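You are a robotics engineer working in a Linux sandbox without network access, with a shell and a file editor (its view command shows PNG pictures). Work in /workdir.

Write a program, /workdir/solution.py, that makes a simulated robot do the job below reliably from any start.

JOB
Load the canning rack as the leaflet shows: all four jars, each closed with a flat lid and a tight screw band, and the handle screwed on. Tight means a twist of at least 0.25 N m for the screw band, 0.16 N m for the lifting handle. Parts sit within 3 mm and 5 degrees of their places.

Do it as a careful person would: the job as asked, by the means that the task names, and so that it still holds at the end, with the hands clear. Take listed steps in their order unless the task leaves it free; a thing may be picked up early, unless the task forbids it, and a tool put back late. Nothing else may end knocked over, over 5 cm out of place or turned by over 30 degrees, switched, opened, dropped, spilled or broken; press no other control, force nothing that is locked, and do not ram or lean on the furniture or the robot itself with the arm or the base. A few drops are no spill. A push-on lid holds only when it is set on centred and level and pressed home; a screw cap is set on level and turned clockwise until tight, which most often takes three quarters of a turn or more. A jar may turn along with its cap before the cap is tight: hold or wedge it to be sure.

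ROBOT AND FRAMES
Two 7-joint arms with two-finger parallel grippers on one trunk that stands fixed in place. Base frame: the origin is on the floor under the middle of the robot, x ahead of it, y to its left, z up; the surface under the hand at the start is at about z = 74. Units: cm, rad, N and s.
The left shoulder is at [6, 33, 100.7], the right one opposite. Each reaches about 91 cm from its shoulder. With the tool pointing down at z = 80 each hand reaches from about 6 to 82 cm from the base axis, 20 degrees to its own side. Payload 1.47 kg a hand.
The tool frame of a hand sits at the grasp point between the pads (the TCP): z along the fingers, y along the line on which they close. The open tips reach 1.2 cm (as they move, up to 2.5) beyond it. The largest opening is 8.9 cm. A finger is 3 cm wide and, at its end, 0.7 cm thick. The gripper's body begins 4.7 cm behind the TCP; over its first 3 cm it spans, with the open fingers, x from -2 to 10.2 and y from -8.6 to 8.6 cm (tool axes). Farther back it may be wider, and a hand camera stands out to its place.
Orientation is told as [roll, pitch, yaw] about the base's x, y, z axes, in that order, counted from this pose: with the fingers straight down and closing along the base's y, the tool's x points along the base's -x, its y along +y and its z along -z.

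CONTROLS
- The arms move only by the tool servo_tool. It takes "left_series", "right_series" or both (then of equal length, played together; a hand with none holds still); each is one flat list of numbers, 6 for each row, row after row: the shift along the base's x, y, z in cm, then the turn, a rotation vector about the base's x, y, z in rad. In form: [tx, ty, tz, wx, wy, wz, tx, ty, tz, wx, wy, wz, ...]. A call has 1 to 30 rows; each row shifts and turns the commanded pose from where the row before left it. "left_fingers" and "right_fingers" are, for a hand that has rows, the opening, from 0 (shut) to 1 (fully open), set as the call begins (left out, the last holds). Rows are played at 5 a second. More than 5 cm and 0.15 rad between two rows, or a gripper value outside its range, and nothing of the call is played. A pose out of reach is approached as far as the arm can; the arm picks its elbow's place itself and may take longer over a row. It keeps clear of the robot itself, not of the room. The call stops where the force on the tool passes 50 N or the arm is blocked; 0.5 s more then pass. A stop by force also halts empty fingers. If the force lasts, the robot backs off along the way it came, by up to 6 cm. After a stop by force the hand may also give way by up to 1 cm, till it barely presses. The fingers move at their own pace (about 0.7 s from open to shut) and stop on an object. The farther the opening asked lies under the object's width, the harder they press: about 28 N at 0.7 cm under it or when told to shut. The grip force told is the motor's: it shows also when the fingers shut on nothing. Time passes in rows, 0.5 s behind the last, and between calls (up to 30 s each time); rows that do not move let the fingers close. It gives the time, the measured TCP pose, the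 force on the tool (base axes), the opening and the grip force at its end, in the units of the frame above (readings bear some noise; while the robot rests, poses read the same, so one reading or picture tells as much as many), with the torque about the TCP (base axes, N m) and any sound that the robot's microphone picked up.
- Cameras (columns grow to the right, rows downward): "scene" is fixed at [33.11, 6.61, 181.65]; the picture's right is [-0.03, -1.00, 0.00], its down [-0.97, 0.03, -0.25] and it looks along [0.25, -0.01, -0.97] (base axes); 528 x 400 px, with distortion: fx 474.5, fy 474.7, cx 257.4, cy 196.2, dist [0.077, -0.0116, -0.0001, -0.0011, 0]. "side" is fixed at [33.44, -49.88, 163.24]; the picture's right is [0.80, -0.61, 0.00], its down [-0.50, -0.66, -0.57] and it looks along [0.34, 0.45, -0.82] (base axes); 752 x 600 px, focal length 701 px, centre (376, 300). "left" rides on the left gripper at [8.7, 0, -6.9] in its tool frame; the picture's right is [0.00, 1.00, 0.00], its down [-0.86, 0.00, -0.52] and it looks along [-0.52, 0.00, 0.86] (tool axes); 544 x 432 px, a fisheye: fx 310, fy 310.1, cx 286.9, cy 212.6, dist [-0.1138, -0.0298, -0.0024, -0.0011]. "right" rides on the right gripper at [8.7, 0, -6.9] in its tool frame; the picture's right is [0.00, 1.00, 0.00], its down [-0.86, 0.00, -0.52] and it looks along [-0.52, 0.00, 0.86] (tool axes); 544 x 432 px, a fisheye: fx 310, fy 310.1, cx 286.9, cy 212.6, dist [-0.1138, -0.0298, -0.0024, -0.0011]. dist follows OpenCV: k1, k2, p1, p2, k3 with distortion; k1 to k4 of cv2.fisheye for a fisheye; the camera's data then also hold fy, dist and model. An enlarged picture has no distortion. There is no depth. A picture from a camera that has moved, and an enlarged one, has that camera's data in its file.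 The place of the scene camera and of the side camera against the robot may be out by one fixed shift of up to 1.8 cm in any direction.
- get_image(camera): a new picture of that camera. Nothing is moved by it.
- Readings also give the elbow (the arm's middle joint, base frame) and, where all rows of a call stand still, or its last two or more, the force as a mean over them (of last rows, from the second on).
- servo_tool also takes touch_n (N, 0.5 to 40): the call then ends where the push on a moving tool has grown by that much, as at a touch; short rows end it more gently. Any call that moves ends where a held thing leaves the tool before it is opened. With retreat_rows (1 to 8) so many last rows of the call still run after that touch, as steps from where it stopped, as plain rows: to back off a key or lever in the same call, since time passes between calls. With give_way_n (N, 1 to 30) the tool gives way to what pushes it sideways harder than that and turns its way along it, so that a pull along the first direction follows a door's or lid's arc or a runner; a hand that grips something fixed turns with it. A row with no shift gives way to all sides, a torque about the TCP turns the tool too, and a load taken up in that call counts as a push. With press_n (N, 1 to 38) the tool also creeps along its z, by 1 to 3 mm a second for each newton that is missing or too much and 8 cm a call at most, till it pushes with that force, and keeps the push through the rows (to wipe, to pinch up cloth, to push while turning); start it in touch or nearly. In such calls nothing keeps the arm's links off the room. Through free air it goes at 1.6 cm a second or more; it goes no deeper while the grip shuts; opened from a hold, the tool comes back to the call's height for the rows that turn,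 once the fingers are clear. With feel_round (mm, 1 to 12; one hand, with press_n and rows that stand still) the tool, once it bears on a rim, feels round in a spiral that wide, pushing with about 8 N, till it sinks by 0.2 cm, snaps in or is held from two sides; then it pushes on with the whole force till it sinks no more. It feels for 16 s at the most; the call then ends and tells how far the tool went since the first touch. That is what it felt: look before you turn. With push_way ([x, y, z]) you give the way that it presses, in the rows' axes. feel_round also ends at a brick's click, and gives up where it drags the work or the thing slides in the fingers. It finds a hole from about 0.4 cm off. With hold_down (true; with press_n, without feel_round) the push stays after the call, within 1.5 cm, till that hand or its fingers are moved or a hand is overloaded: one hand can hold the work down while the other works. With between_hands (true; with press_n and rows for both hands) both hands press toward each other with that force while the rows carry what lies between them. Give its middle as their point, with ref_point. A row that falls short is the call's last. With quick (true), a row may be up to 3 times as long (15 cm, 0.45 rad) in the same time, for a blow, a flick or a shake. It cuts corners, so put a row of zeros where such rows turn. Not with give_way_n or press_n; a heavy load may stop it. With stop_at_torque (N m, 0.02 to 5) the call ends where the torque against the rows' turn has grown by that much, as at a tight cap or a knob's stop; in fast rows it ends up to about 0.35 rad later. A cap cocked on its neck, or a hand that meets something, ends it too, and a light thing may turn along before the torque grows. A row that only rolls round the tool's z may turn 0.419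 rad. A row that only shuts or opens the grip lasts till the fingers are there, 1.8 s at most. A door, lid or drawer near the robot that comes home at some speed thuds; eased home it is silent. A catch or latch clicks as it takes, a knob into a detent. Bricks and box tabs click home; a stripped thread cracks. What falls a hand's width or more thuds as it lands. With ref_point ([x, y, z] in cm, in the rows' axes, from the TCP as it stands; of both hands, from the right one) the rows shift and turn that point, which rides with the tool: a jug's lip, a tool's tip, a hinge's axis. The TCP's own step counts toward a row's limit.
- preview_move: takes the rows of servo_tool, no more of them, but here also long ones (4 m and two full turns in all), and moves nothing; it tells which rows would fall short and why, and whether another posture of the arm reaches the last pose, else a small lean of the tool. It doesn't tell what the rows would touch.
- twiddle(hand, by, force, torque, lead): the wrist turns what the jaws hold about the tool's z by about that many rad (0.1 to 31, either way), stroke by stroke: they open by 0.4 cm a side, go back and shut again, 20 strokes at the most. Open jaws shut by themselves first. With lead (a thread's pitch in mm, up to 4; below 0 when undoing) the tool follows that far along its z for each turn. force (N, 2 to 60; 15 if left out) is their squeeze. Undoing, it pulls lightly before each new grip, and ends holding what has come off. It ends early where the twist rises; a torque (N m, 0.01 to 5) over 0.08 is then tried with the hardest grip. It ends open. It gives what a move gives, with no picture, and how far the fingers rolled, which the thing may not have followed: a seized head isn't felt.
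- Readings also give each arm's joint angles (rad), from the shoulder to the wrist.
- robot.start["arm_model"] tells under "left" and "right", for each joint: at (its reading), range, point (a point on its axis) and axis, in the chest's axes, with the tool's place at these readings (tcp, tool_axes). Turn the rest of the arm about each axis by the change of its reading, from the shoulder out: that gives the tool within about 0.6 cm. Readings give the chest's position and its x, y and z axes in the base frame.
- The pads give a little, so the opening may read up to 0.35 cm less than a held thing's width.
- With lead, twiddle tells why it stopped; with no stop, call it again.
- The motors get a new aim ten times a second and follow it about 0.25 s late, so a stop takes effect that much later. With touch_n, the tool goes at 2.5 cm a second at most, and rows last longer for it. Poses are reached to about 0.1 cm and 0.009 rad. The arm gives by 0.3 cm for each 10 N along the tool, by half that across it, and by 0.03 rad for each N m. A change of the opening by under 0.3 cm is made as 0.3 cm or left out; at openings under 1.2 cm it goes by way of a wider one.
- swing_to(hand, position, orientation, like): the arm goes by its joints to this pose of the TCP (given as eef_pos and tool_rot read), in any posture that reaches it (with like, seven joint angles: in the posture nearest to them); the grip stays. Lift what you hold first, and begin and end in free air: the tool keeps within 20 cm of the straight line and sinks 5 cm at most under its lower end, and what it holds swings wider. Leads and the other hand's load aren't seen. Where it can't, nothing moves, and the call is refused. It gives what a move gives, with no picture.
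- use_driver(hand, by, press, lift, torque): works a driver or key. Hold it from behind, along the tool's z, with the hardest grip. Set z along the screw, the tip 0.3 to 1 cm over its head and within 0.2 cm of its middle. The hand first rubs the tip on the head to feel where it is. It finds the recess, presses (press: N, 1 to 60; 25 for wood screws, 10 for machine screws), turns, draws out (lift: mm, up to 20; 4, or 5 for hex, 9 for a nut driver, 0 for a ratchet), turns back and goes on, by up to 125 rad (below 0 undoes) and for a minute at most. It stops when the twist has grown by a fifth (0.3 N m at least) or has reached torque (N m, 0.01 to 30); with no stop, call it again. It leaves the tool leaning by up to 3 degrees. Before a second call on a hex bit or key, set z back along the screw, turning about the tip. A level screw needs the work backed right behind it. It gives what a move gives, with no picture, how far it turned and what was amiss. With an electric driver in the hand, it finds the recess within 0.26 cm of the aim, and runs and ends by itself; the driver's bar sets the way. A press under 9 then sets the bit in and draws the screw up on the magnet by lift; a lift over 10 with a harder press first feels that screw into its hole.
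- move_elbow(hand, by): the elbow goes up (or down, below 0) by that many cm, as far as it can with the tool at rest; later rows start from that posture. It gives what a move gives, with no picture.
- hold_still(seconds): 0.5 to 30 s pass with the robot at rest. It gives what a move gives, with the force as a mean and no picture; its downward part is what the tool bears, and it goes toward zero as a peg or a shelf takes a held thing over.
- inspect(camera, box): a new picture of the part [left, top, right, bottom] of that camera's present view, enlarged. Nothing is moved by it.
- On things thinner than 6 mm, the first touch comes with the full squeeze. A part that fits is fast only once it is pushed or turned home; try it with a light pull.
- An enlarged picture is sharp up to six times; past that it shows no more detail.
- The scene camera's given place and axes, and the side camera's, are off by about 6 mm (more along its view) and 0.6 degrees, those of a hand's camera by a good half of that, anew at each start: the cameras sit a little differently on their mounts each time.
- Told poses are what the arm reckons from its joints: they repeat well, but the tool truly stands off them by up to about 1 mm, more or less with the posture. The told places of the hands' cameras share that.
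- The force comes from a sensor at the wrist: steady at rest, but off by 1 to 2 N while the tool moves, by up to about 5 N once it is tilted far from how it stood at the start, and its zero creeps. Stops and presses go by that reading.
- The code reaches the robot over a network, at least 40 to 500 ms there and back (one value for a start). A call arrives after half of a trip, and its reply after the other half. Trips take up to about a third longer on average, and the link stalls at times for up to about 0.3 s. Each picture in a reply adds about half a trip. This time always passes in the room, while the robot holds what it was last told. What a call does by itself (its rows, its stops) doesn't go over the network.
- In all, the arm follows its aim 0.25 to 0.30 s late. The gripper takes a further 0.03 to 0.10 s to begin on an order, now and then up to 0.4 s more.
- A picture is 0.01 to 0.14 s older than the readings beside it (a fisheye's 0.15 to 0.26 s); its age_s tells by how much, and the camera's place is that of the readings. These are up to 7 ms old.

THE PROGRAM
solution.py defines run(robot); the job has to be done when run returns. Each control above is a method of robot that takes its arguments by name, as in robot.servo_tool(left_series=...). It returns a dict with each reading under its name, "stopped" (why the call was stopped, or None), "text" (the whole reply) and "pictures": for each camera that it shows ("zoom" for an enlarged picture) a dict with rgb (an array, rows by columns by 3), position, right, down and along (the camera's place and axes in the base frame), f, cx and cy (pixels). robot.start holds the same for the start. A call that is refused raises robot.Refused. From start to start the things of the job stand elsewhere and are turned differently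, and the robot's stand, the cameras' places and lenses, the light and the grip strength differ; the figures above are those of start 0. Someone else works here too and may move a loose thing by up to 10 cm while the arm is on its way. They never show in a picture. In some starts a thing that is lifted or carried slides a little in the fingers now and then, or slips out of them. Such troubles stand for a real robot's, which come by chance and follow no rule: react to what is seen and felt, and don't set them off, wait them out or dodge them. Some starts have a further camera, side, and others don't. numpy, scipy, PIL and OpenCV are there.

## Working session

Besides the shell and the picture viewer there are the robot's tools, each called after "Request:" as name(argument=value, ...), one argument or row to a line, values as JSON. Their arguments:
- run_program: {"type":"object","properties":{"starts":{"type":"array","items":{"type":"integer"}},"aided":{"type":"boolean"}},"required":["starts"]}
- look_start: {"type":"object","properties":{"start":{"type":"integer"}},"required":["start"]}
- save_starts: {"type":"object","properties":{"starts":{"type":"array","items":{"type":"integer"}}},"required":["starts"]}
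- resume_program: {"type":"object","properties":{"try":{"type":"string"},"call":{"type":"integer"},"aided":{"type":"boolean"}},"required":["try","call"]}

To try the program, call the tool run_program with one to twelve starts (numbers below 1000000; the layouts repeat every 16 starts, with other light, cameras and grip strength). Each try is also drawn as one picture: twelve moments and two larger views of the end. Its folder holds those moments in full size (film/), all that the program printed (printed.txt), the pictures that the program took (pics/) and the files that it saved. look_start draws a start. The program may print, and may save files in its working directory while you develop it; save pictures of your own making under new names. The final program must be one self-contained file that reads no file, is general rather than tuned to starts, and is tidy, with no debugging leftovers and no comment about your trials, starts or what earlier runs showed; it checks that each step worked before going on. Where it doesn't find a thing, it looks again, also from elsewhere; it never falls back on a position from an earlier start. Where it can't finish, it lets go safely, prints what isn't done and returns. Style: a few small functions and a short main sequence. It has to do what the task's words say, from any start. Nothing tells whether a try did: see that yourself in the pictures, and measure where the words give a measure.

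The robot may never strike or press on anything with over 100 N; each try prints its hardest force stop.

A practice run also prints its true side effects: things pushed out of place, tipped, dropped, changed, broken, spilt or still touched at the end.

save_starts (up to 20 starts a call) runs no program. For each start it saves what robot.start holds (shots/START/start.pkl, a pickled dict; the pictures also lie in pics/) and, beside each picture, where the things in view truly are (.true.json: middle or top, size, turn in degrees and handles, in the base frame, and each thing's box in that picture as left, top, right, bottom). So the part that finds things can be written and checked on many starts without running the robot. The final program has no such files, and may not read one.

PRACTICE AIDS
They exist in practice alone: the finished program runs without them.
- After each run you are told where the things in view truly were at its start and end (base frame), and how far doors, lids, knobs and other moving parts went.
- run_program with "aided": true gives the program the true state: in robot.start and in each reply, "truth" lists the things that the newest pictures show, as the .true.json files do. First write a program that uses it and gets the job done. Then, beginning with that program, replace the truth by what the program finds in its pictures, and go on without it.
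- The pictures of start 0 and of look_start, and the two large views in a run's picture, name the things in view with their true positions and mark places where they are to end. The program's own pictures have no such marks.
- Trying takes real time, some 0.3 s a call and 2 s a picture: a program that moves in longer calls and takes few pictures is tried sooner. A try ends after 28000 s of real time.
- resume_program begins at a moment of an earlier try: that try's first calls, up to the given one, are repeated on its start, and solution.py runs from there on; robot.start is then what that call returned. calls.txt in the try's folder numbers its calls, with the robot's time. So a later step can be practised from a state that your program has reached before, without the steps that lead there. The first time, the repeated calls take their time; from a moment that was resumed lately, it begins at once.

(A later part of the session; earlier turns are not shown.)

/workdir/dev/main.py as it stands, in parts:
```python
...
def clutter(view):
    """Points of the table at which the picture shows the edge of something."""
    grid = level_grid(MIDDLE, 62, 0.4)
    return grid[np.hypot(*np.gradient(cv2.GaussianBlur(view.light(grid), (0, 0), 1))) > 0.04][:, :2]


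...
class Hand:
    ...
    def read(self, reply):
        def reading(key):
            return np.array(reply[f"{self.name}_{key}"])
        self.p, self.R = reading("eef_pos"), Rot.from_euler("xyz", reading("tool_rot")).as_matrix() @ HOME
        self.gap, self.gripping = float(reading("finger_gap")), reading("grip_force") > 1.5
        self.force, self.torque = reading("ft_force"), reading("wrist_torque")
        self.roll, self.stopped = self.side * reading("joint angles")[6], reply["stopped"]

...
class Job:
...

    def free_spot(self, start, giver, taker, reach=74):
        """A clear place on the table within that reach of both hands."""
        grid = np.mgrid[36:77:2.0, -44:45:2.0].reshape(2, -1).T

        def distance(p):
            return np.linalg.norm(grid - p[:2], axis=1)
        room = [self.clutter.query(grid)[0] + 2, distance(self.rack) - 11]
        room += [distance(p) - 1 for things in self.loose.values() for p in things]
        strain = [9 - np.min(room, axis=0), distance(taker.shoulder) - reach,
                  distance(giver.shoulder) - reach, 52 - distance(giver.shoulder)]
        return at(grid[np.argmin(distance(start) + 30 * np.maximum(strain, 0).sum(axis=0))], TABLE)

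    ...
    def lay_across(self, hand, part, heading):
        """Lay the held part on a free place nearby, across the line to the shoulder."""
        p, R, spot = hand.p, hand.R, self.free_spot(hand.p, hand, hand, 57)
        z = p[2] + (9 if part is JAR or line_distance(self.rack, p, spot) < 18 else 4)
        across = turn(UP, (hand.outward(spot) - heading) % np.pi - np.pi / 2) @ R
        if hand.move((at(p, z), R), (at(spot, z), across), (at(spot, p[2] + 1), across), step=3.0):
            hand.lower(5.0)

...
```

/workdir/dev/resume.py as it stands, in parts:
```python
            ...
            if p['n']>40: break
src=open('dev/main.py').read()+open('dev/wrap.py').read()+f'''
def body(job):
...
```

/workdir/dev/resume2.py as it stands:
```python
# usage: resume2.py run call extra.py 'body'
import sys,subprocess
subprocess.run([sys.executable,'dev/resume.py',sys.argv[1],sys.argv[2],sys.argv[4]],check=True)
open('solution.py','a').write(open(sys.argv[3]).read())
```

```bash
cd /workdir; awk '/>> PUT/{c++} c>=1' runs/045_start97/trace.txt | grep -v "^      \. .*\(swing\|\[\] \)" | grep -v "left_fingers.*8\.8\|right_fingers.*8\.8" | cut -c1-170 | sed -n 1,125p
```

```text
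>> PUT {'name': 'lifting handle', 'centre': [48.7, -10.4, 75.6], 'size': [3.8, 3.8, 13.3], 'yaw': -81.0, 'tilt': 91, 'foot_top_z': [73.0, 78.2]}
>> 29 stand  HANDLE 
      pic 5 30 scene
  = 30 search  HANDLE  -> [[ 49.23 -10.75  75.6 ]] 
      . 31 servo r ['right_fingers'] [ 44.87 -12.96  97.01] [-0.    0.45 -2.67] F [ 0.1 -0.3  0.4] T [ 0.04  0.   -0.01] 8.9 0.1 
      pic 6 32 right
  = 32 find   HANDLE [ 49.23 -10.75  74.  ] -> None 
>> 32 lift  HANDLE [ 49.56 -11.01  75.6 ] 9.402
      . 34 servo r ['right_fingers'] [ 47.16 -10.99  89.97] [-0.   -0.45 -0.02] F [-0.1  0.   0.5] T [ 0.01  0.   -0.02] 3.2 0.0 
      . 36 servo r ['touch_n'] [ 47.22 -10.83  77.95] [ 0.   -0.45 -0.02] F [-0.8 -0.6  1.3] T [ 0.04  0.   -0.01] 3.2 0.3 stopped in row 13 (right hand): the force on th
      . 38 servo r ['right_fingers'] [ 47.21 -10.8   78.14] [ 0.   -0.45 -0.02] F [-0.3  0.6  2.8] T [ 0.08 -0.04  0.03] 0.99 28.2 
  = 38 free_spot  [ 47.21 -10.8   78.14] right right 57 -> [ 60. -22.  74.] 
      . 40 servo r ['touch_n'] [ 60.06 -22.06  78.13] [ 0.   -0.45 -1.37] F [-0.2 -0.3  0.1] T [ 0.05 -0.07  0.01] 0.96 27.9 stopped in row 7 (right hand): the force on t
  = 40 lay_across  right HANDLE 9.402 -> None 
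      . 41 servo r ['right_fingers'] [ 60.04 -22.07  81.13] [ 0.   -0.45 -1.37] F [-0.2 -0.4  0.3] T [ 0.08 -0.05 -0.01] 3.01 0.0 
  = 43 lift  HANDLE [ 49.56 -11.01  75.6 ] 9.402 -> [ 60.06 -22.06  78.13] 
      . 44 servo r ['right_fingers'] [ 55.37 -22.9   97.05] [ 0.    0.45 -2.95] F [-0.1 -0.3  0.4] T [ 0.05 -0.02 -0.01] 8.9 0.0 
      pic 7 45 right
  = 45 find   HANDLE [ 60.06 -22.06  74.  ] -> None 
>> 45 lift  HANDLE [ 61.21 -24.34  75.6 ] 8.082
      . 47 servo r ['right_fingers'] [ 60.56 -22.    90.  ] [ 0.   -0.45 -1.34] F [-0.3 -0.3  0.5] T [ 0.09 -0.03  0.  ] 3.17 0.2 
      . 49 servo r ['touch_n'] [ 60.69 -22.08  77.27] [-0.   -0.45 -1.34] F [-0.3 -0.4  0.5] T [ 0.09 -0.05  0.  ] 3.17 0.1 
      . 50 servo r ['right_fingers'] [ 60.69 -22.07  77.27] [-0.   -0.45 -1.34] F [-0.4 -0.4  0.5] T [ 0.08 -0.06  0.  ] 0.99 27.9 
  = 50 free_spot  [ 60.69 -22.07  77.27] right right -> [ 60. -22.  74.] 
      . 53 servo r ['touch_n'] [ 58.46 -22.29  82.01] [ 0.    1.15 -2.94] F [-0.1 -0.4  0.3] T [0.03 0.02 0.04] 0.99 27.8 stopped in row 17 (right hand): the force on the
      . 54 servo r ['right_fingers'] [ 58.4  -22.37  82.  ] [ 0.    1.15 -2.94] F [-0.4 -0.5  0.4] T [0.03 0.01 0.03] 5.57 0.0 
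  = 55 stand_up  right HANDLE [ 62.54 -30.09  75.8 ] -> [ 60. -22.  74.] 
  = 55 lift  HANDLE [ 61.21 -24.34  75.6 ] 8.082 -> [ 60. -22.  74.] 
      pic 8 57 right
  = 57 find   HANDLE [ 60. -22.  74.] -> [ 60.14 -21.95  74.  ] err [ 0.04  0.05 -0.05]
  = 57 stand  HANDLE  -> [ 60.14 -21.95  74.  ] 
      . 58 servo r ['right_fingers'] [ 55.38 -22.99  92.97] [-0.    0.45 -2.94] F [-0.3 -0.4  0.4] T [ 0.06 -0.03  0.  ] 4.83 0.1 
      pic 9 59 right
  = 59 find   HANDLE [ 60.14 -21.95  74.  ] -> [ 60.19 -21.96  74.  ] err [ 0.09  0.04 -0.05]
      . 61 servo r ['touch_n'] [ 60.1  -21.98  87.26] [ 0.    0.46 -2.94] F [-0.6 -0.6 -0.3] T [ 0.09 -0.09  0.01] 4.83 0.2 
      . 62 servo r ['right_fingers'] [ 60.13 -21.99  87.28] [ 0.    0.46 -2.94] F [-0.5 -0.4  0.2] T [ 0.06 -0.05  0.  ] 2.94 28.2 
  = 62 grip  right HANDLE [ 60.19 -21.96  74.  ] 0.201 0.450 -> True 
  = 62 pick  right HANDLE [ 60.14 -21.95  74.  ] 0.450 -> [-5.79 -0.   11.95] 
      . 64 servo r ['touch_n'] [ 56.42 -15.06  87.31] [-0.01  0.45 -2.8 ] F [ 0.2 -0.3  0.7] T [ 0.08 -0.04  0.02] 2.94 28.2 stopped in row 27 (right hand): the force on 
      . 65 servo r ['ref_point'] [ 49.63 -11.44  85.9 ] [ 0.63  0.8  -2.41] F [-5.7  1.3 15.1] T [-0.28 -0.13 -0.06] 2.91 28.0 
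      . 66 servo r ['right_fingers'] [ 49.63 -11.76  93.98] [ 0.61  0.79 -2.43] F [-0.6 -0.6  0. ] T [ 0.04 -0.06  0.06] 8.9 0.1 
      pic 10 69 scene
>> PUT {'name': 'lifting handle', 'centre': [51.9, -7.0, 75.6], 'size': [3.8, 3.8, 13.3], 'yaw': -103.0, 'tilt': 91, 'foot_top_z': [73.0, 78.2]}
>> 69 stand  HANDLE 
      pic 11 70 scene
  = 70 search  HANDLE  -> [[52.9  -7.35 75.6 ]] 
      . 71 servo r ['right_fingers'] [48.67 -9.65 96.9 ] [ 0.    0.45 -2.64] F [-0.2 -0.4  0.2] T [ 0.07 -0.03  0.  ] 8.9 0.1 
      pic 12 72 right
  = 72 find   HANDLE [52.9  -7.35 74.  ] -> None 
>> 72 lift  HANDLE [52.89 -7.15 75.6 ] 9.202
      . 74 servo r ['right_fingers'] [50.59 -6.61 90.  ] [ 0.   -0.45 -0.22] F [-0.2 -0.4  0.2] T [ 0.06 -0.04  0.  ] 3.17 0.0 
      . 76 servo r ['touch_n'] [50.71 -6.63 78.86] [ 0.01 -0.46 -0.22] F [-0.9 -1.3  2.9] T [ 0.12 -0.02  0.04] 3.17 0.1 stopped in row 12 (right hand): the force on the 
      . 77 servo r ['right_fingers'] [50.62 -6.66 81.76] [ 0.   -0.45 -0.23] F [-0.4 -0.5  0.2] T [ 0.08 -0.05  0.01] 3.17 0.1 
  = 79 lift  HANDLE [52.89 -7.15 75.6 ] 9.202 -> [50.71 -6.63 78.86] 
      . 80 servo r ['right_fingers'] [46.63 -9.08 96.95] [ 0.    0.45 -2.61] F [-0.3 -0.6  0.4] T [ 0.09 -0.04  0.01] 8.9 0.1 
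      pic 13 81 right
  = 81 find   HANDLE [50.71 -6.63 74.  ] -> None 
>> 81 lift  HANDLE [53.   -7.26 75.6 ] 9.182
      . 83 servo r ['right_fingers'] [55.44 -7.87 90.01] [ 0.01 -0.01  2.9 ] F [-0.2 -0.6  0.2] T [ 0.11 -0.05 -0.02] 3.23 0.0 
      . 85 servo r ['touch_n'] [55.43 -7.85 76.77] [-0.01 -0.    2.9 ] F [-0.3 -0.4  0.5] T [ 0.08 -0.05 -0.02] 3.23 0.1 
      . 86 servo r ['right_fingers'] [55.39 -7.81 76.9 ] [ 0.  -0.   2.9] F [-0.8  0.   1.2] T [ 0.09 -0.05  0.01] 0.96 27.4 
  = 86 free_spot  [55.39 -7.81 76.9 ] right right 57 -> [ 62. -24.  74.] 
      . 88 servo r ['touch_n'] [ 62.   -24.07  76.92] [-0.   -0.    1.73] F [ 0.1 -0.4  0.3] T [ 0.07 -0.06 -0.04] 0.96 28.0 stopped in row 7 (right hand): the force on t
  = 88 lay_across  right HANDLE 9.182 -> None 
      . 89 servo r ['right_fingers'] [ 61.92 -24.05  79.87] [-0.   -0.    1.73] F [-0.4 -0.5  0.1] T [ 0.08 -0.07 -0.02] 2.94 0.1 
  = 91 lift  HANDLE [53.   -7.26 75.6 ] 9.182 -> [ 62.   -24.07  76.92] 
      . 92 servo r ['right_fingers'] [ 57.23 -24.76  97.08] [ 0.    0.45 -2.99] F [-0.3 -0.4  0.2] T [ 0.07 -0.03 -0.01] 8.9 0.1 
      pic 14 93 right
  = 93 find   HANDLE [ 62.   -24.07  74.  ] -> None 
>> 93 lift  HANDLE [ 61.85 -21.32  75.6 ] 8.002
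      . 95 servo r ['right_fingers'] [ 62.16 -22.77  89.99] [-0.   -0.01 -1.42] F [-0.3 -0.4  0.4] T [ 0.08 -0.06 -0.01] 3.23 0.1 
      . 97 servo r ['touch_n'] [ 62.13 -22.86  76.89] [ 0.    0.   -1.43] F [-0.3 -0.5  0.5] T [ 0.09 -0.04 -0.02] 3.23 0.1 
      . 98 servo r ['right_fingers'] [ 62.14 -22.86  76.89] [ 0.    0.   -1.43] F [ 0.1 -0.5  0.6] T [ 0.16 -0.04 -0.05] 0.96 28.1 
  = 98 free_spot  [ 62.14 -22.86  76.89] right right 57 -> [ 62. -24.  74.] 
      . 100 servo r ['touch_n'] [ 62.01 -24.01  76.92] [ 0.   -0.   -1.42] F [-0.2 -0.5 -0.7] T [ 0.06 -0.05 -0.02] 0.96 28.2 stopped in row 7 (right hand): the force on 
  = 100 lay_across  right HANDLE 8.002 -> None 
      . 101 servo r ['right_fingers'] [ 62.05 -23.98  79.87] [ 0.01 -0.   -1.42] F [-0.3 -0.5  0.3] T [ 0.09 -0.04 -0.02] 2.94 0.0 
  = 103 lift  HANDLE [ 61.85 -21.32  75.6 ] 8.002 -> [ 62.01 -24.01  76.92] 
      . 104 servo r ['right_fingers'] [ 57.25 -24.72  96.94] [ 0.01  0.45 -2.98] F [-0.5 -0.4  0.2] T [ 0.08 -0.07 -0.01] 8.9 0.0 
      pic 15 105 right
  = 105 find   HANDLE [ 62.01 -24.01  74.  ] -> None 
>> 105 lift  HANDLE [ 61.74 -22.53  75.6 ] 7.982
      . 107 servo r ['right_fingers'] [ 61.9  -24.02  90.06] [-0.01  0.   -1.45] F [-0.4 -0.5  0.4] T [ 0.11 -0.07 -0.02] 3.2 0.0 
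      . 109 servo r ['touch_n'] [ 61.94 -24.02  76.9 ] [ 0.    0.   -1.45] F [-0.2 -0.3  0.5] T [ 0.07 -0.05 -0.01] 3.2 0.0 
      . 110 servo r ['right_fingers'] [ 61.94 -24.03  76.91] [ 0.    0.   -1.45] F [ 0.1 -0.4  0.6] T [ 0.06 -0.06 -0.03] 0.96 27.7 
  = 110 free_spot  [ 61.94 -24.03  76.91] right right 57 -> [ 62. -24.  74.] 
      . 112 servo r ['touch_n'] [ 62.07 -24.    76.92] [ 0.   -0.   -1.42] F [ 0.3 -0.2  0.3] T [ 0.04 -0.05 -0.02] 0.96 27.6 stopped in row 7 (right hand): the force on 
  = 112 lay_across  right HANDLE 7.982 -> None 
      . 113 servo r ['right_fingers'] [ 62.02 -24.02  79.92] [ 0.   -0.   -1.42] F [-0.4 -0.5  0.3] T [ 0.11 -0.06 -0.02] 2.94 0.0 
  = 115 lift  HANDLE [ 61.74 -22.53  75.6 ] 7.982 -> [ 62.07 -24.    76.92] 
      . 116 servo r ['right_fingers'] [ 57.38 -24.71  96.92] [ 0.    0.45 -2.98] F [-0.6 -0.4  0.4] T [ 0.07 -0.07 -0.01] 8.9 0.0 
      pic 16 117 right
  = 117 find   HANDLE [ 62.07 -24.    74.  ] -> None 
>> 117 lift  HANDLE [ 62.21 -22.44  75.6 ] 8.002
      . 119 servo r ['right_fingers'] [ 62.43 -23.95  89.95] [-0.    0.   -1.42] F [-0.4 -0.3  0.3] T [ 0.08 -0.07 -0.02] 3.2 0.0 
      . 121 servo r ['touch_n'] [ 62.54 -23.92  76.86] [ 0.    0.   -1.42] F [-0.2 -0.4  0.6] T [ 0.1  -0.04 -0.01] 3.2 0.1 
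      . 122 servo r ['right_fingers'] [ 62.54 -23.92  76.85] [ 0.    0.   -1.42] F [-0.2 -0.4  0.5] T [ 0.13 -0.07 -0.03] 0.96 27.8 
  = 122 free_spot  [ 62.54 -23.92  76.85] right right 57 -> [ 62. -24.  74.] 
      . 124 servo r ['touch_n'] [ 62.07 -24.03  76.81] [ 0.    0.   -1.41] F [ 0.1 -0.4  0.4] T [ 0.05 -0.08  0.  ] 0.96 27.7 stopped in row 7 (right hand): the force on 
  = 124 lay_across  right HANDLE 8.002 -> None 
      . 125 servo r ['right_fingers'] [ 62.06 -24.01  79.79] [ 0.    0.   -1.41] F [-0.3 -0.5  0.3] T [ 0.1  -0.06 -0.03] 2.94 0.0 
  = 127 lift  HANDLE [ 62.21 -22.44  75.6 ] 8.002 -> [ 62.07 -24.03  76.81] 
      . 128 servo r ['right_fingers'] [ 57.38 -24.76  97.03] [ 0.    0.45 -2.98] F [-0.5 -0.4  0.3] T [ 0.08 -0.05  0.  ] 8.9 0.1 
      pic 17 129 right
  = 129 find   HANDLE [ 62.07 -24.03  74.  ] -> None 
>> 129 lift  HANDLE [ 62.01 -22.52  75.6 ] 8.002
      . 131 servo r ['right_fingers'] [ 62.19 -23.91  89.96] [ 0.    0.   -1.42] F [-0.4 -0.3  0.4] T [ 0.08 -0.07 -0.02] 3.17 0.1 
      . 133 servo r ['touch_n'] [ 62.24 -24.01  76.82] [ 0.    0.   -1.42] F [-0.4 -0.3  0.6] T [ 0.07 -0.08 -0.01] 3.17 0.0 
      . 134 servo r ['right_fingers'] [ 62.24 -24.01  76.8 ] [ 0.    0.   -1.42] F [-0.2 -0.3  0.5] T [ 0.07 -0.07 -0.04] 0.96 28.4 
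  = 134 free_spot  [ 62.24 -24.01  76.8 ] right right 57 -> [ 62. -24.  74.] 
      . 136 servo r ['touch_n'] [ 62.09 -24.    76.81] [ 0.    0.   -1.41] F [-0.2 -0.3  0.4] T [ 0.12 -0.06 -0.03] 0.96 27.9 stopped in row 8 (right hand): the force on 
  = 136 lay_across  right HANDLE 8.002 -> None 
      . 137 servo r ['right_fingers'] [ 61.96 -24.06  79.75] [ 0.    0.   -1.41] F [-0.6 -0.5  0.1] T [ 0.1  -0.09 -0.03] 2.94 0.0 
  = 139 lift  HANDLE [ 62.01 -22.52  75.6 ] 8.002 -> [ 62.09 -24.    76.81] 
      . 140 servo r ['right_fingers'] [ 57.3  -24.68  96.99] [ 0.01  0.45 -2.98] F [-0.5 -0.4  0.2] T [ 0.07 -0.08  0.  ] 8.9 0.0 
      pic 18 141 right
  = 141 find   HANDLE [ 62.09 -24.    74.  ] -> None 
>> 141 lift  HANDLE [ 61.73 -22.47  75.6 ] 7.982
      . 143 servo r ['right_fingers'] [ 61.89 -23.92  89.96] [-0.01  0.   -1.44] F [-0.3 -0.4  0.6] T [ 0.07 -0.06 -0.02] 3.17 0.1 
      . 145 servo r ['touch_n'] [ 61.93 -23.88  76.83] [ 0.    0.   -1.44] F [-0.3 -0.4  0.7] T [ 0.09 -0.06 -0.02] 3.17 0.1 
      . 146 servo r ['right_fingers'] [ 61.94 -23.88  76.85] [ 0.    0.   -1.44] F [ 0.1 -0.6  0.8] T [ 0.14 -0.06 -0.05] 0.96 28.6 
  = 146 free_spot  [ 61.94 -23.88  76.85] right right 57 -> [ 62. -24.  74.] 
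      . 148 servo r ['touch_n'] [ 62.01 -23.93  76.85] [ 0.01  0.   -1.41] F [ 0.  -0.7  0.2] T [ 0.12 -0.06 -0.03] 0.96 27.6 stopped in row 7 (right hand): the force on 
  = 148 lay_across  right HANDLE 7.982 -> None 
      . 149 servo r ['right_fingers'] [ 61.95 -23.95  79.81] [ 0.01  0.   -1.41] F [-0.1 -0.5  0.5] T [ 0.1  -0.03 -0.01] 2.94 0.1 
```

```bash
cd /workdir; cat dev/show.py | head -20
```

```text
import sys, pickle, cv2, numpy as np
run, cols, sc = sys.argv[1], int(sys.argv[2]), float(sys.argv[3]); idx=[int(a) for a in sys.argv[4:]]
L=pickle.load(open(f'runs/{run}/log.pkl','rb'))
W,H=int(544*sc),int(432*sc); ims=[]
for i in idx:
    im=cv2.imdecode(L[i]['rgb'],1)[...,::-1]; k=min(W/im.shape[1],H/im.shape[0]); im=cv2.resize(im,None,fx=k,fy=k,interpolation=cv2.INTER_AREA if k<1 else cv2.INTER_CUBIC)
    c=np.zeros((H,W,3),np.uint8); c[:im.shape[0],:im.shape[1]]=im[:H,:W]; cv2.putText(c,str(i),(3,14),0,.5,(0,255,255),1); ims.append(c)
while len(ims)%cols: ims.append(np.zeros_like(ims[0]))
cv2.imwrite('v/a.png',np.vstack([np.hstack(ims[i:i+cols]) for i in range(0,len(ims),cols)]))
```

```bash
cd /workdir; python3 - <<'EOF'
s=open('dev/main.py').read()
def rep(a,b):
    global s
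    assert s.count(a)==1,a
    s=s.replace(a,b)
rep('''    def free_spot(self, start, giver, taker, reach=74):
        """A clear place on the table within that reach of both hands."""
''','''    def free_spot(self, start, giver, taker, reach=74, berth=20):
        """A clear place on the table, within the reach of both hands and by the berth away from the rack's middle."""
''')
rep('''        room = [self.clutter.query(grid)[0] + 2, distance(self.rack) - 11]
        room += [distance(p) - 1 for things in self.loose.values() for p in things]
        strain = [9 - np.min(room, axis=0), distance(taker.shoulder) - reach,
                  distance(giver.shoulder) - reach, 52 - distance(giver.shoulder)]
''','''        crowding = [7 - self.clutter.query(grid)[0], berth - distance(self.rack)]
        crowding += [10 - distance(p) for things in self.loose.values() for p in things]
        strain = [np.max(crowding, axis=0), distance(taker.shoulder) - reach,
                  distance(giver.shoulder) - reach, 52 - distance(giver.shoulder)]
''')
rep("self.free_spot(hand.p, hand, hand, 57)","self.free_spot(hand.p, hand, hand, reach=57, berth=28)")
open('dev/main.py','w').write(s)
EOF
awk 'length>120' dev/main.py
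python3 dev/resume2.py 044_start97 385 dev/x5.py '    job.floor = TABLE + 19; job.fitted[JAR] = [0, 1, 2, 3]
    for along, off, angle in (0, 0, 1.57), (4, 1, 1.2), (10, -2, 1.9), (6, 0, 0.8), (11, 2, 1.57), (3, -3, 2.3), (8, 0, 0.4), (13, 0, 1.3), (4, 0, 1.5), (5, -4, 1.4), (9, 1, 2.6), (2, -1, 0.2):
        if not put_on_stand(job, [50.4, -8.4], np.radians(-95), along, off, angle): break'
```

```text
(no output)
```

Request:
resume_program(
  try="044_start97",
  call=385,
  aided=true,
)

```text
start 97: the program ran to its end; ended at 1639 s after 465 calls; force stops 0; side effects: none; picture: runs/046_start97/film.png
truly, at the start (base frame, cm): canning rack middle [71.7, -4.6, 75.4], turned 100.0 degrees; canning jar middle [60.3, 12.9, 77.3], turned -52.0 degrees; flat lid middle [51.5, 3.6, 76.2], turned -95.0 degrees; canning jar middle [72.8, 34.1, 77.3], turned -32.0 degrees; flat lid middle [50.8, -4.4, 76.2], turned -95.0 degrees; canning jar middle [60.9, 25.0, 77.3], turned 80.0 degrees; flat lid middle [50.0, -12.3, 76.2], turned -95.0 degrees; canning jar middle [81.0, 12.5, 77.3], turned 159.0 degrees; flat lid middle [49.3, -20.3, 76.2], turned -95.0 degrees; screw band middle [61.6, -25.6, 74.7], turned 8.0 degrees; screw band middle [60.9, -36.5, 74.7], turned -91.0 degrees; screw band middle [76.2, -25.4, 74.7], turned 98.0 degrees; screw band middle [78.9, -38.1, 74.7], turned -98.0 degrees; lifting handle middle [63.9, -41.7, 75.7], turned 55.0 degrees; lid stand middle [50.4, -8.4, 75.0], turned -95.0 degrees
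truly, at the end (base frame, cm): canning rack middle [71.7, -4.0, 75.4], turned 92.0 degrees; canning jar middle [67.3, -8.9, 78.2], turned -120.0 degrees; flat lid middle [66.8, 0.5, 81.5], turned -167.0 degrees; canning jar middle [76.2, 0.9, 78.2], turned -119.0 degrees; flat lid middle [67.3, -8.8, 81.5], turned -150.0 degrees; canning jar middle [66.7, 0.4, 78.2], turned -3.0 degrees; flat lid middle [76.7, -8.6, 81.5], turned -142.0 degrees; canning jar middle [76.7, -8.5, 78.2], turned 108.0 degrees; flat lid middle [76.2, 1.0, 81.5], turned -131.0 degrees; screw band middle [67.3, -8.9, 81.2], turned -124.0 degrees; screw band middle [66.7, 0.4, 81.2], turned 142.0 degrees; screw band middle [76.7, -8.5, 81.2], turned -24.0 degrees; screw band middle [76.2, 0.9, 81.2], turned 127.0 degrees; lifting handle middle [49.3, -11.9, 75.6], turned -109.0 degrees
along 1.8 off -1.7 z 75.6 yaw 10 tilt 91 -> ok calls 29..57
along -2.1 off 1.2 z 75.6 yaw 2 tilt 92 -> ok calls 69..105
along 9.7 off -3.2 z 75.9 yaw 38 tilt 94 -> ok calls 117..132
along 7.7 off -1.3 z 75.6 yaw 153 tilt 92 -> ok calls 144..172
along 10.3 off 1.8 z 76.0 yaw 170 tilt 89 -> ok calls 184..220
along 4.4 off -3.5 z 75.9 yaw 42 tilt 94 -> ok calls 232..247
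along 11.7 off -11.4 z 75.7 yaw 109 tilt 92 -> ok calls 259..274
along 15.5 off -0.2 z 75.6 yaw 176 tilt 92 -> ok calls 286..324
along 3.6 off -0.8 z 75.6 yaw 166 tilt 91 -> a lifting handle could not be stood up calls 336..463
DONE 463
```

```bash
cd /workdir; awk '/>> PUT/{c++} c>=9' runs/046_start97/trace.txt | grep "PUT\|>> .* lift\|touch_n\|search\|pic\|\] [0-9.]* 2[0-9]\." | cut -c1-150 | head -70; grep -n "pic" runs/046_start97/trace.txt | awk '$4>335' | head -3
```

```text
>> PUT {'name': 'lifting handle', 'centre': [49.3, -11.9, 75.6], 'size': [3.8, 3.8, 13.3], 'yaw': -109.0, 'tilt': 91, 'foot_top_z': [73.0, 78.2]}
      pic 53 337 scene
  = 337 search  HANDLE  -> [[ 49.74 -12.44  75.6 ] [43.28 -7.7  74.  ]] 
      pic 54 339 right
>> 339 lift  HANDLE [ 50.02 -12.06  75.6 ] 9.082
      . 343 servo r ['touch_n'] [ 47.93 -11.08  78.34] [ 0.01 -0.45 -0.35] F [-1.3 -1.5  1.7] T [ 0.14 -0.07  0.06] 3.17 0.0 stopped in row 13 (right 
      pic 55 348 right
>> 348 lift  HANDLE [ 49.99 -12.05  75.6 ] 9.082
      . 352 servo r ['touch_n'] [ 52.38 -12.86  78.45] [-0.01 -0.    2.8 ] F [-0.1 -0.6  0.4] T [ 0.11 -0.03  0.  ] 3.23 0.0 stopped in row 12 (right 
      pic 56 357 right
>> 357 lift  HANDLE [ 50.03 -12.04  75.6 ] 9.082
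      . 361 servo r ['touch_n'] [ 47.67 -11.17  78.43] [-0.   0.   2.8] F [-0.8 -1.1  1.3] T [ 0.1  -0.06 -0.02] 3.17 0.0 stopped in row 12 (right han
      pic 57 366 right
>> 366 lift  HANDLE [ 50.03 -12.1   75.6 ] 9.082
      . 370 servo r ['touch_n'] [ 50.57 -12.22  78.44] [-0.01  0.    2.81] F [-1.9 -1.   3.2] T [ 0.18 -0.02  0.02] 3.23 0.1 stopped in row 11 (right 
      pic 58 375 right
>> 375 lift  HANDLE [ 50.1  -12.07  75.6 ] 9.082
      . 379 servo r ['touch_n'] [ 48.67 -11.59  78.43] [-0.01  0.01  2.8 ] F [-0.8 -1.4  1.9] T [ 0.11 -0.07 -0.01] 3.2 0.1 stopped in row 12 (right h
      pic 59 384 right
>> 384 lift  HANDLE [ 50.02 -12.09  75.6 ] 9.082
      . 388 servo r ['touch_n'] [ 52.38 -12.82  78.49] [0.  0.  2.8] F [-0.5 -0.8 -0.1] T [ 0.13 -0.07 -0.01] 3.17 0.1 stopped in row 12 (right hand):
      pic 60 393 right
>> 393 lift  HANDLE [ 50.06 -12.07  75.6 ] 9.082
      . 397 servo r ['touch_n'] [ 47.78 -11.13  78.45] [-0.01  0.01  2.8 ] F [-1.  -1.2  1.9] T [ 0.12 -0.09 -0.01] 3.17 0.1 stopped in row 12 (right 
      pic 61 402 right
>> 402 lift  HANDLE [ 50.   -12.07  75.6 ] 9.082
      . 406 servo r ['touch_n'] [ 50.53 -12.21  78.46] [-0.   0.   2.8] F [-0.8 -1.6  2.7] T [ 0.16 -0.07 -0.01] 3.23 0.1 stopped in row 12 (right han
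      pic 62 411 right
>> 411 lift  HANDLE [ 50.   -12.03  75.6 ] 9.082
      . 415 servo r ['touch_n'] [ 48.52 -11.53  78.43] [ 0.   -0.    2.79] F [-1.4 -1.3  2.3] T [ 0.11 -0.14  0.  ] 3.2 0.0 stopped in row 12 (right h
      pic 63 420 right
>> 420 lift  HANDLE [ 50.04 -12.09  75.6 ] 9.082
      . 424 servo r ['touch_n'] [ 52.4  -12.86  78.47] [-0.01 -0.    2.8 ] F [-1.1 -1.2  2.6] T [ 0.11 -0.08  0.  ] 3.17 0.0 stopped in row 12 (right 
      pic 64 429 right
>> 429 lift  HANDLE [ 50.03 -12.06  75.6 ] 9.082
      . 433 servo r ['touch_n'] [ 47.78 -11.18  78.47] [0.  0.  2.8] F [-1.3 -1.4  2.2] T [ 0.08 -0.12 -0.01] 3.17 0.0 stopped in row 12 (right hand):
      pic 65 438 right
>> 438 lift  HANDLE [ 50.04 -12.06  75.6 ] 9.082
      . 442 servo r ['touch_n'] [ 50.57 -12.23  78.47] [0.   0.   2.79] F [-0.7 -1.3  1.7] T [ 0.07 -0.06  0.01] 3.2 0.0 stopped in row 11 (right hand
      pic 66 447 right
>> 447 lift  HANDLE [ 49.98 -12.07  75.6 ] 9.082
      . 451 servo r ['touch_n'] [ 48.71 -11.5   78.46] [-0.01  0.    2.8 ] F [-0.7 -0.7  0.9] T [ 0.07 -0.09  0.  ] 3.17 0.1 stopped in row 12 (right 
      pic 67 456 right
>> 456 lift  HANDLE [ 50.04 -12.1   75.6 ] 9.082
      . 460 servo r ['touch_n'] [ 52.4  -12.91  78.48] [-0.01 -0.    2.8 ] F [-0.5 -0.5  1. ] T [ 0.17 -0.09 -0.02] 3.2 0.1 stopped in row 12 (right h
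      pic 68 464 scene
34:  = 22 pick  right HANDLE [ 58.13 -33.96  74.  ] 0.450 -> [-5.74  0.   12.01] 
92:  = 62 pick  left HANDLE [56.18 15.84 74.  ] 0.450 -> [-5.8  -0.   11.99] 
161:  = 110 pick  left HANDLE [56.19 15.87 74.  ] 0.450 -> [-5.72  0.   11.85] 
```

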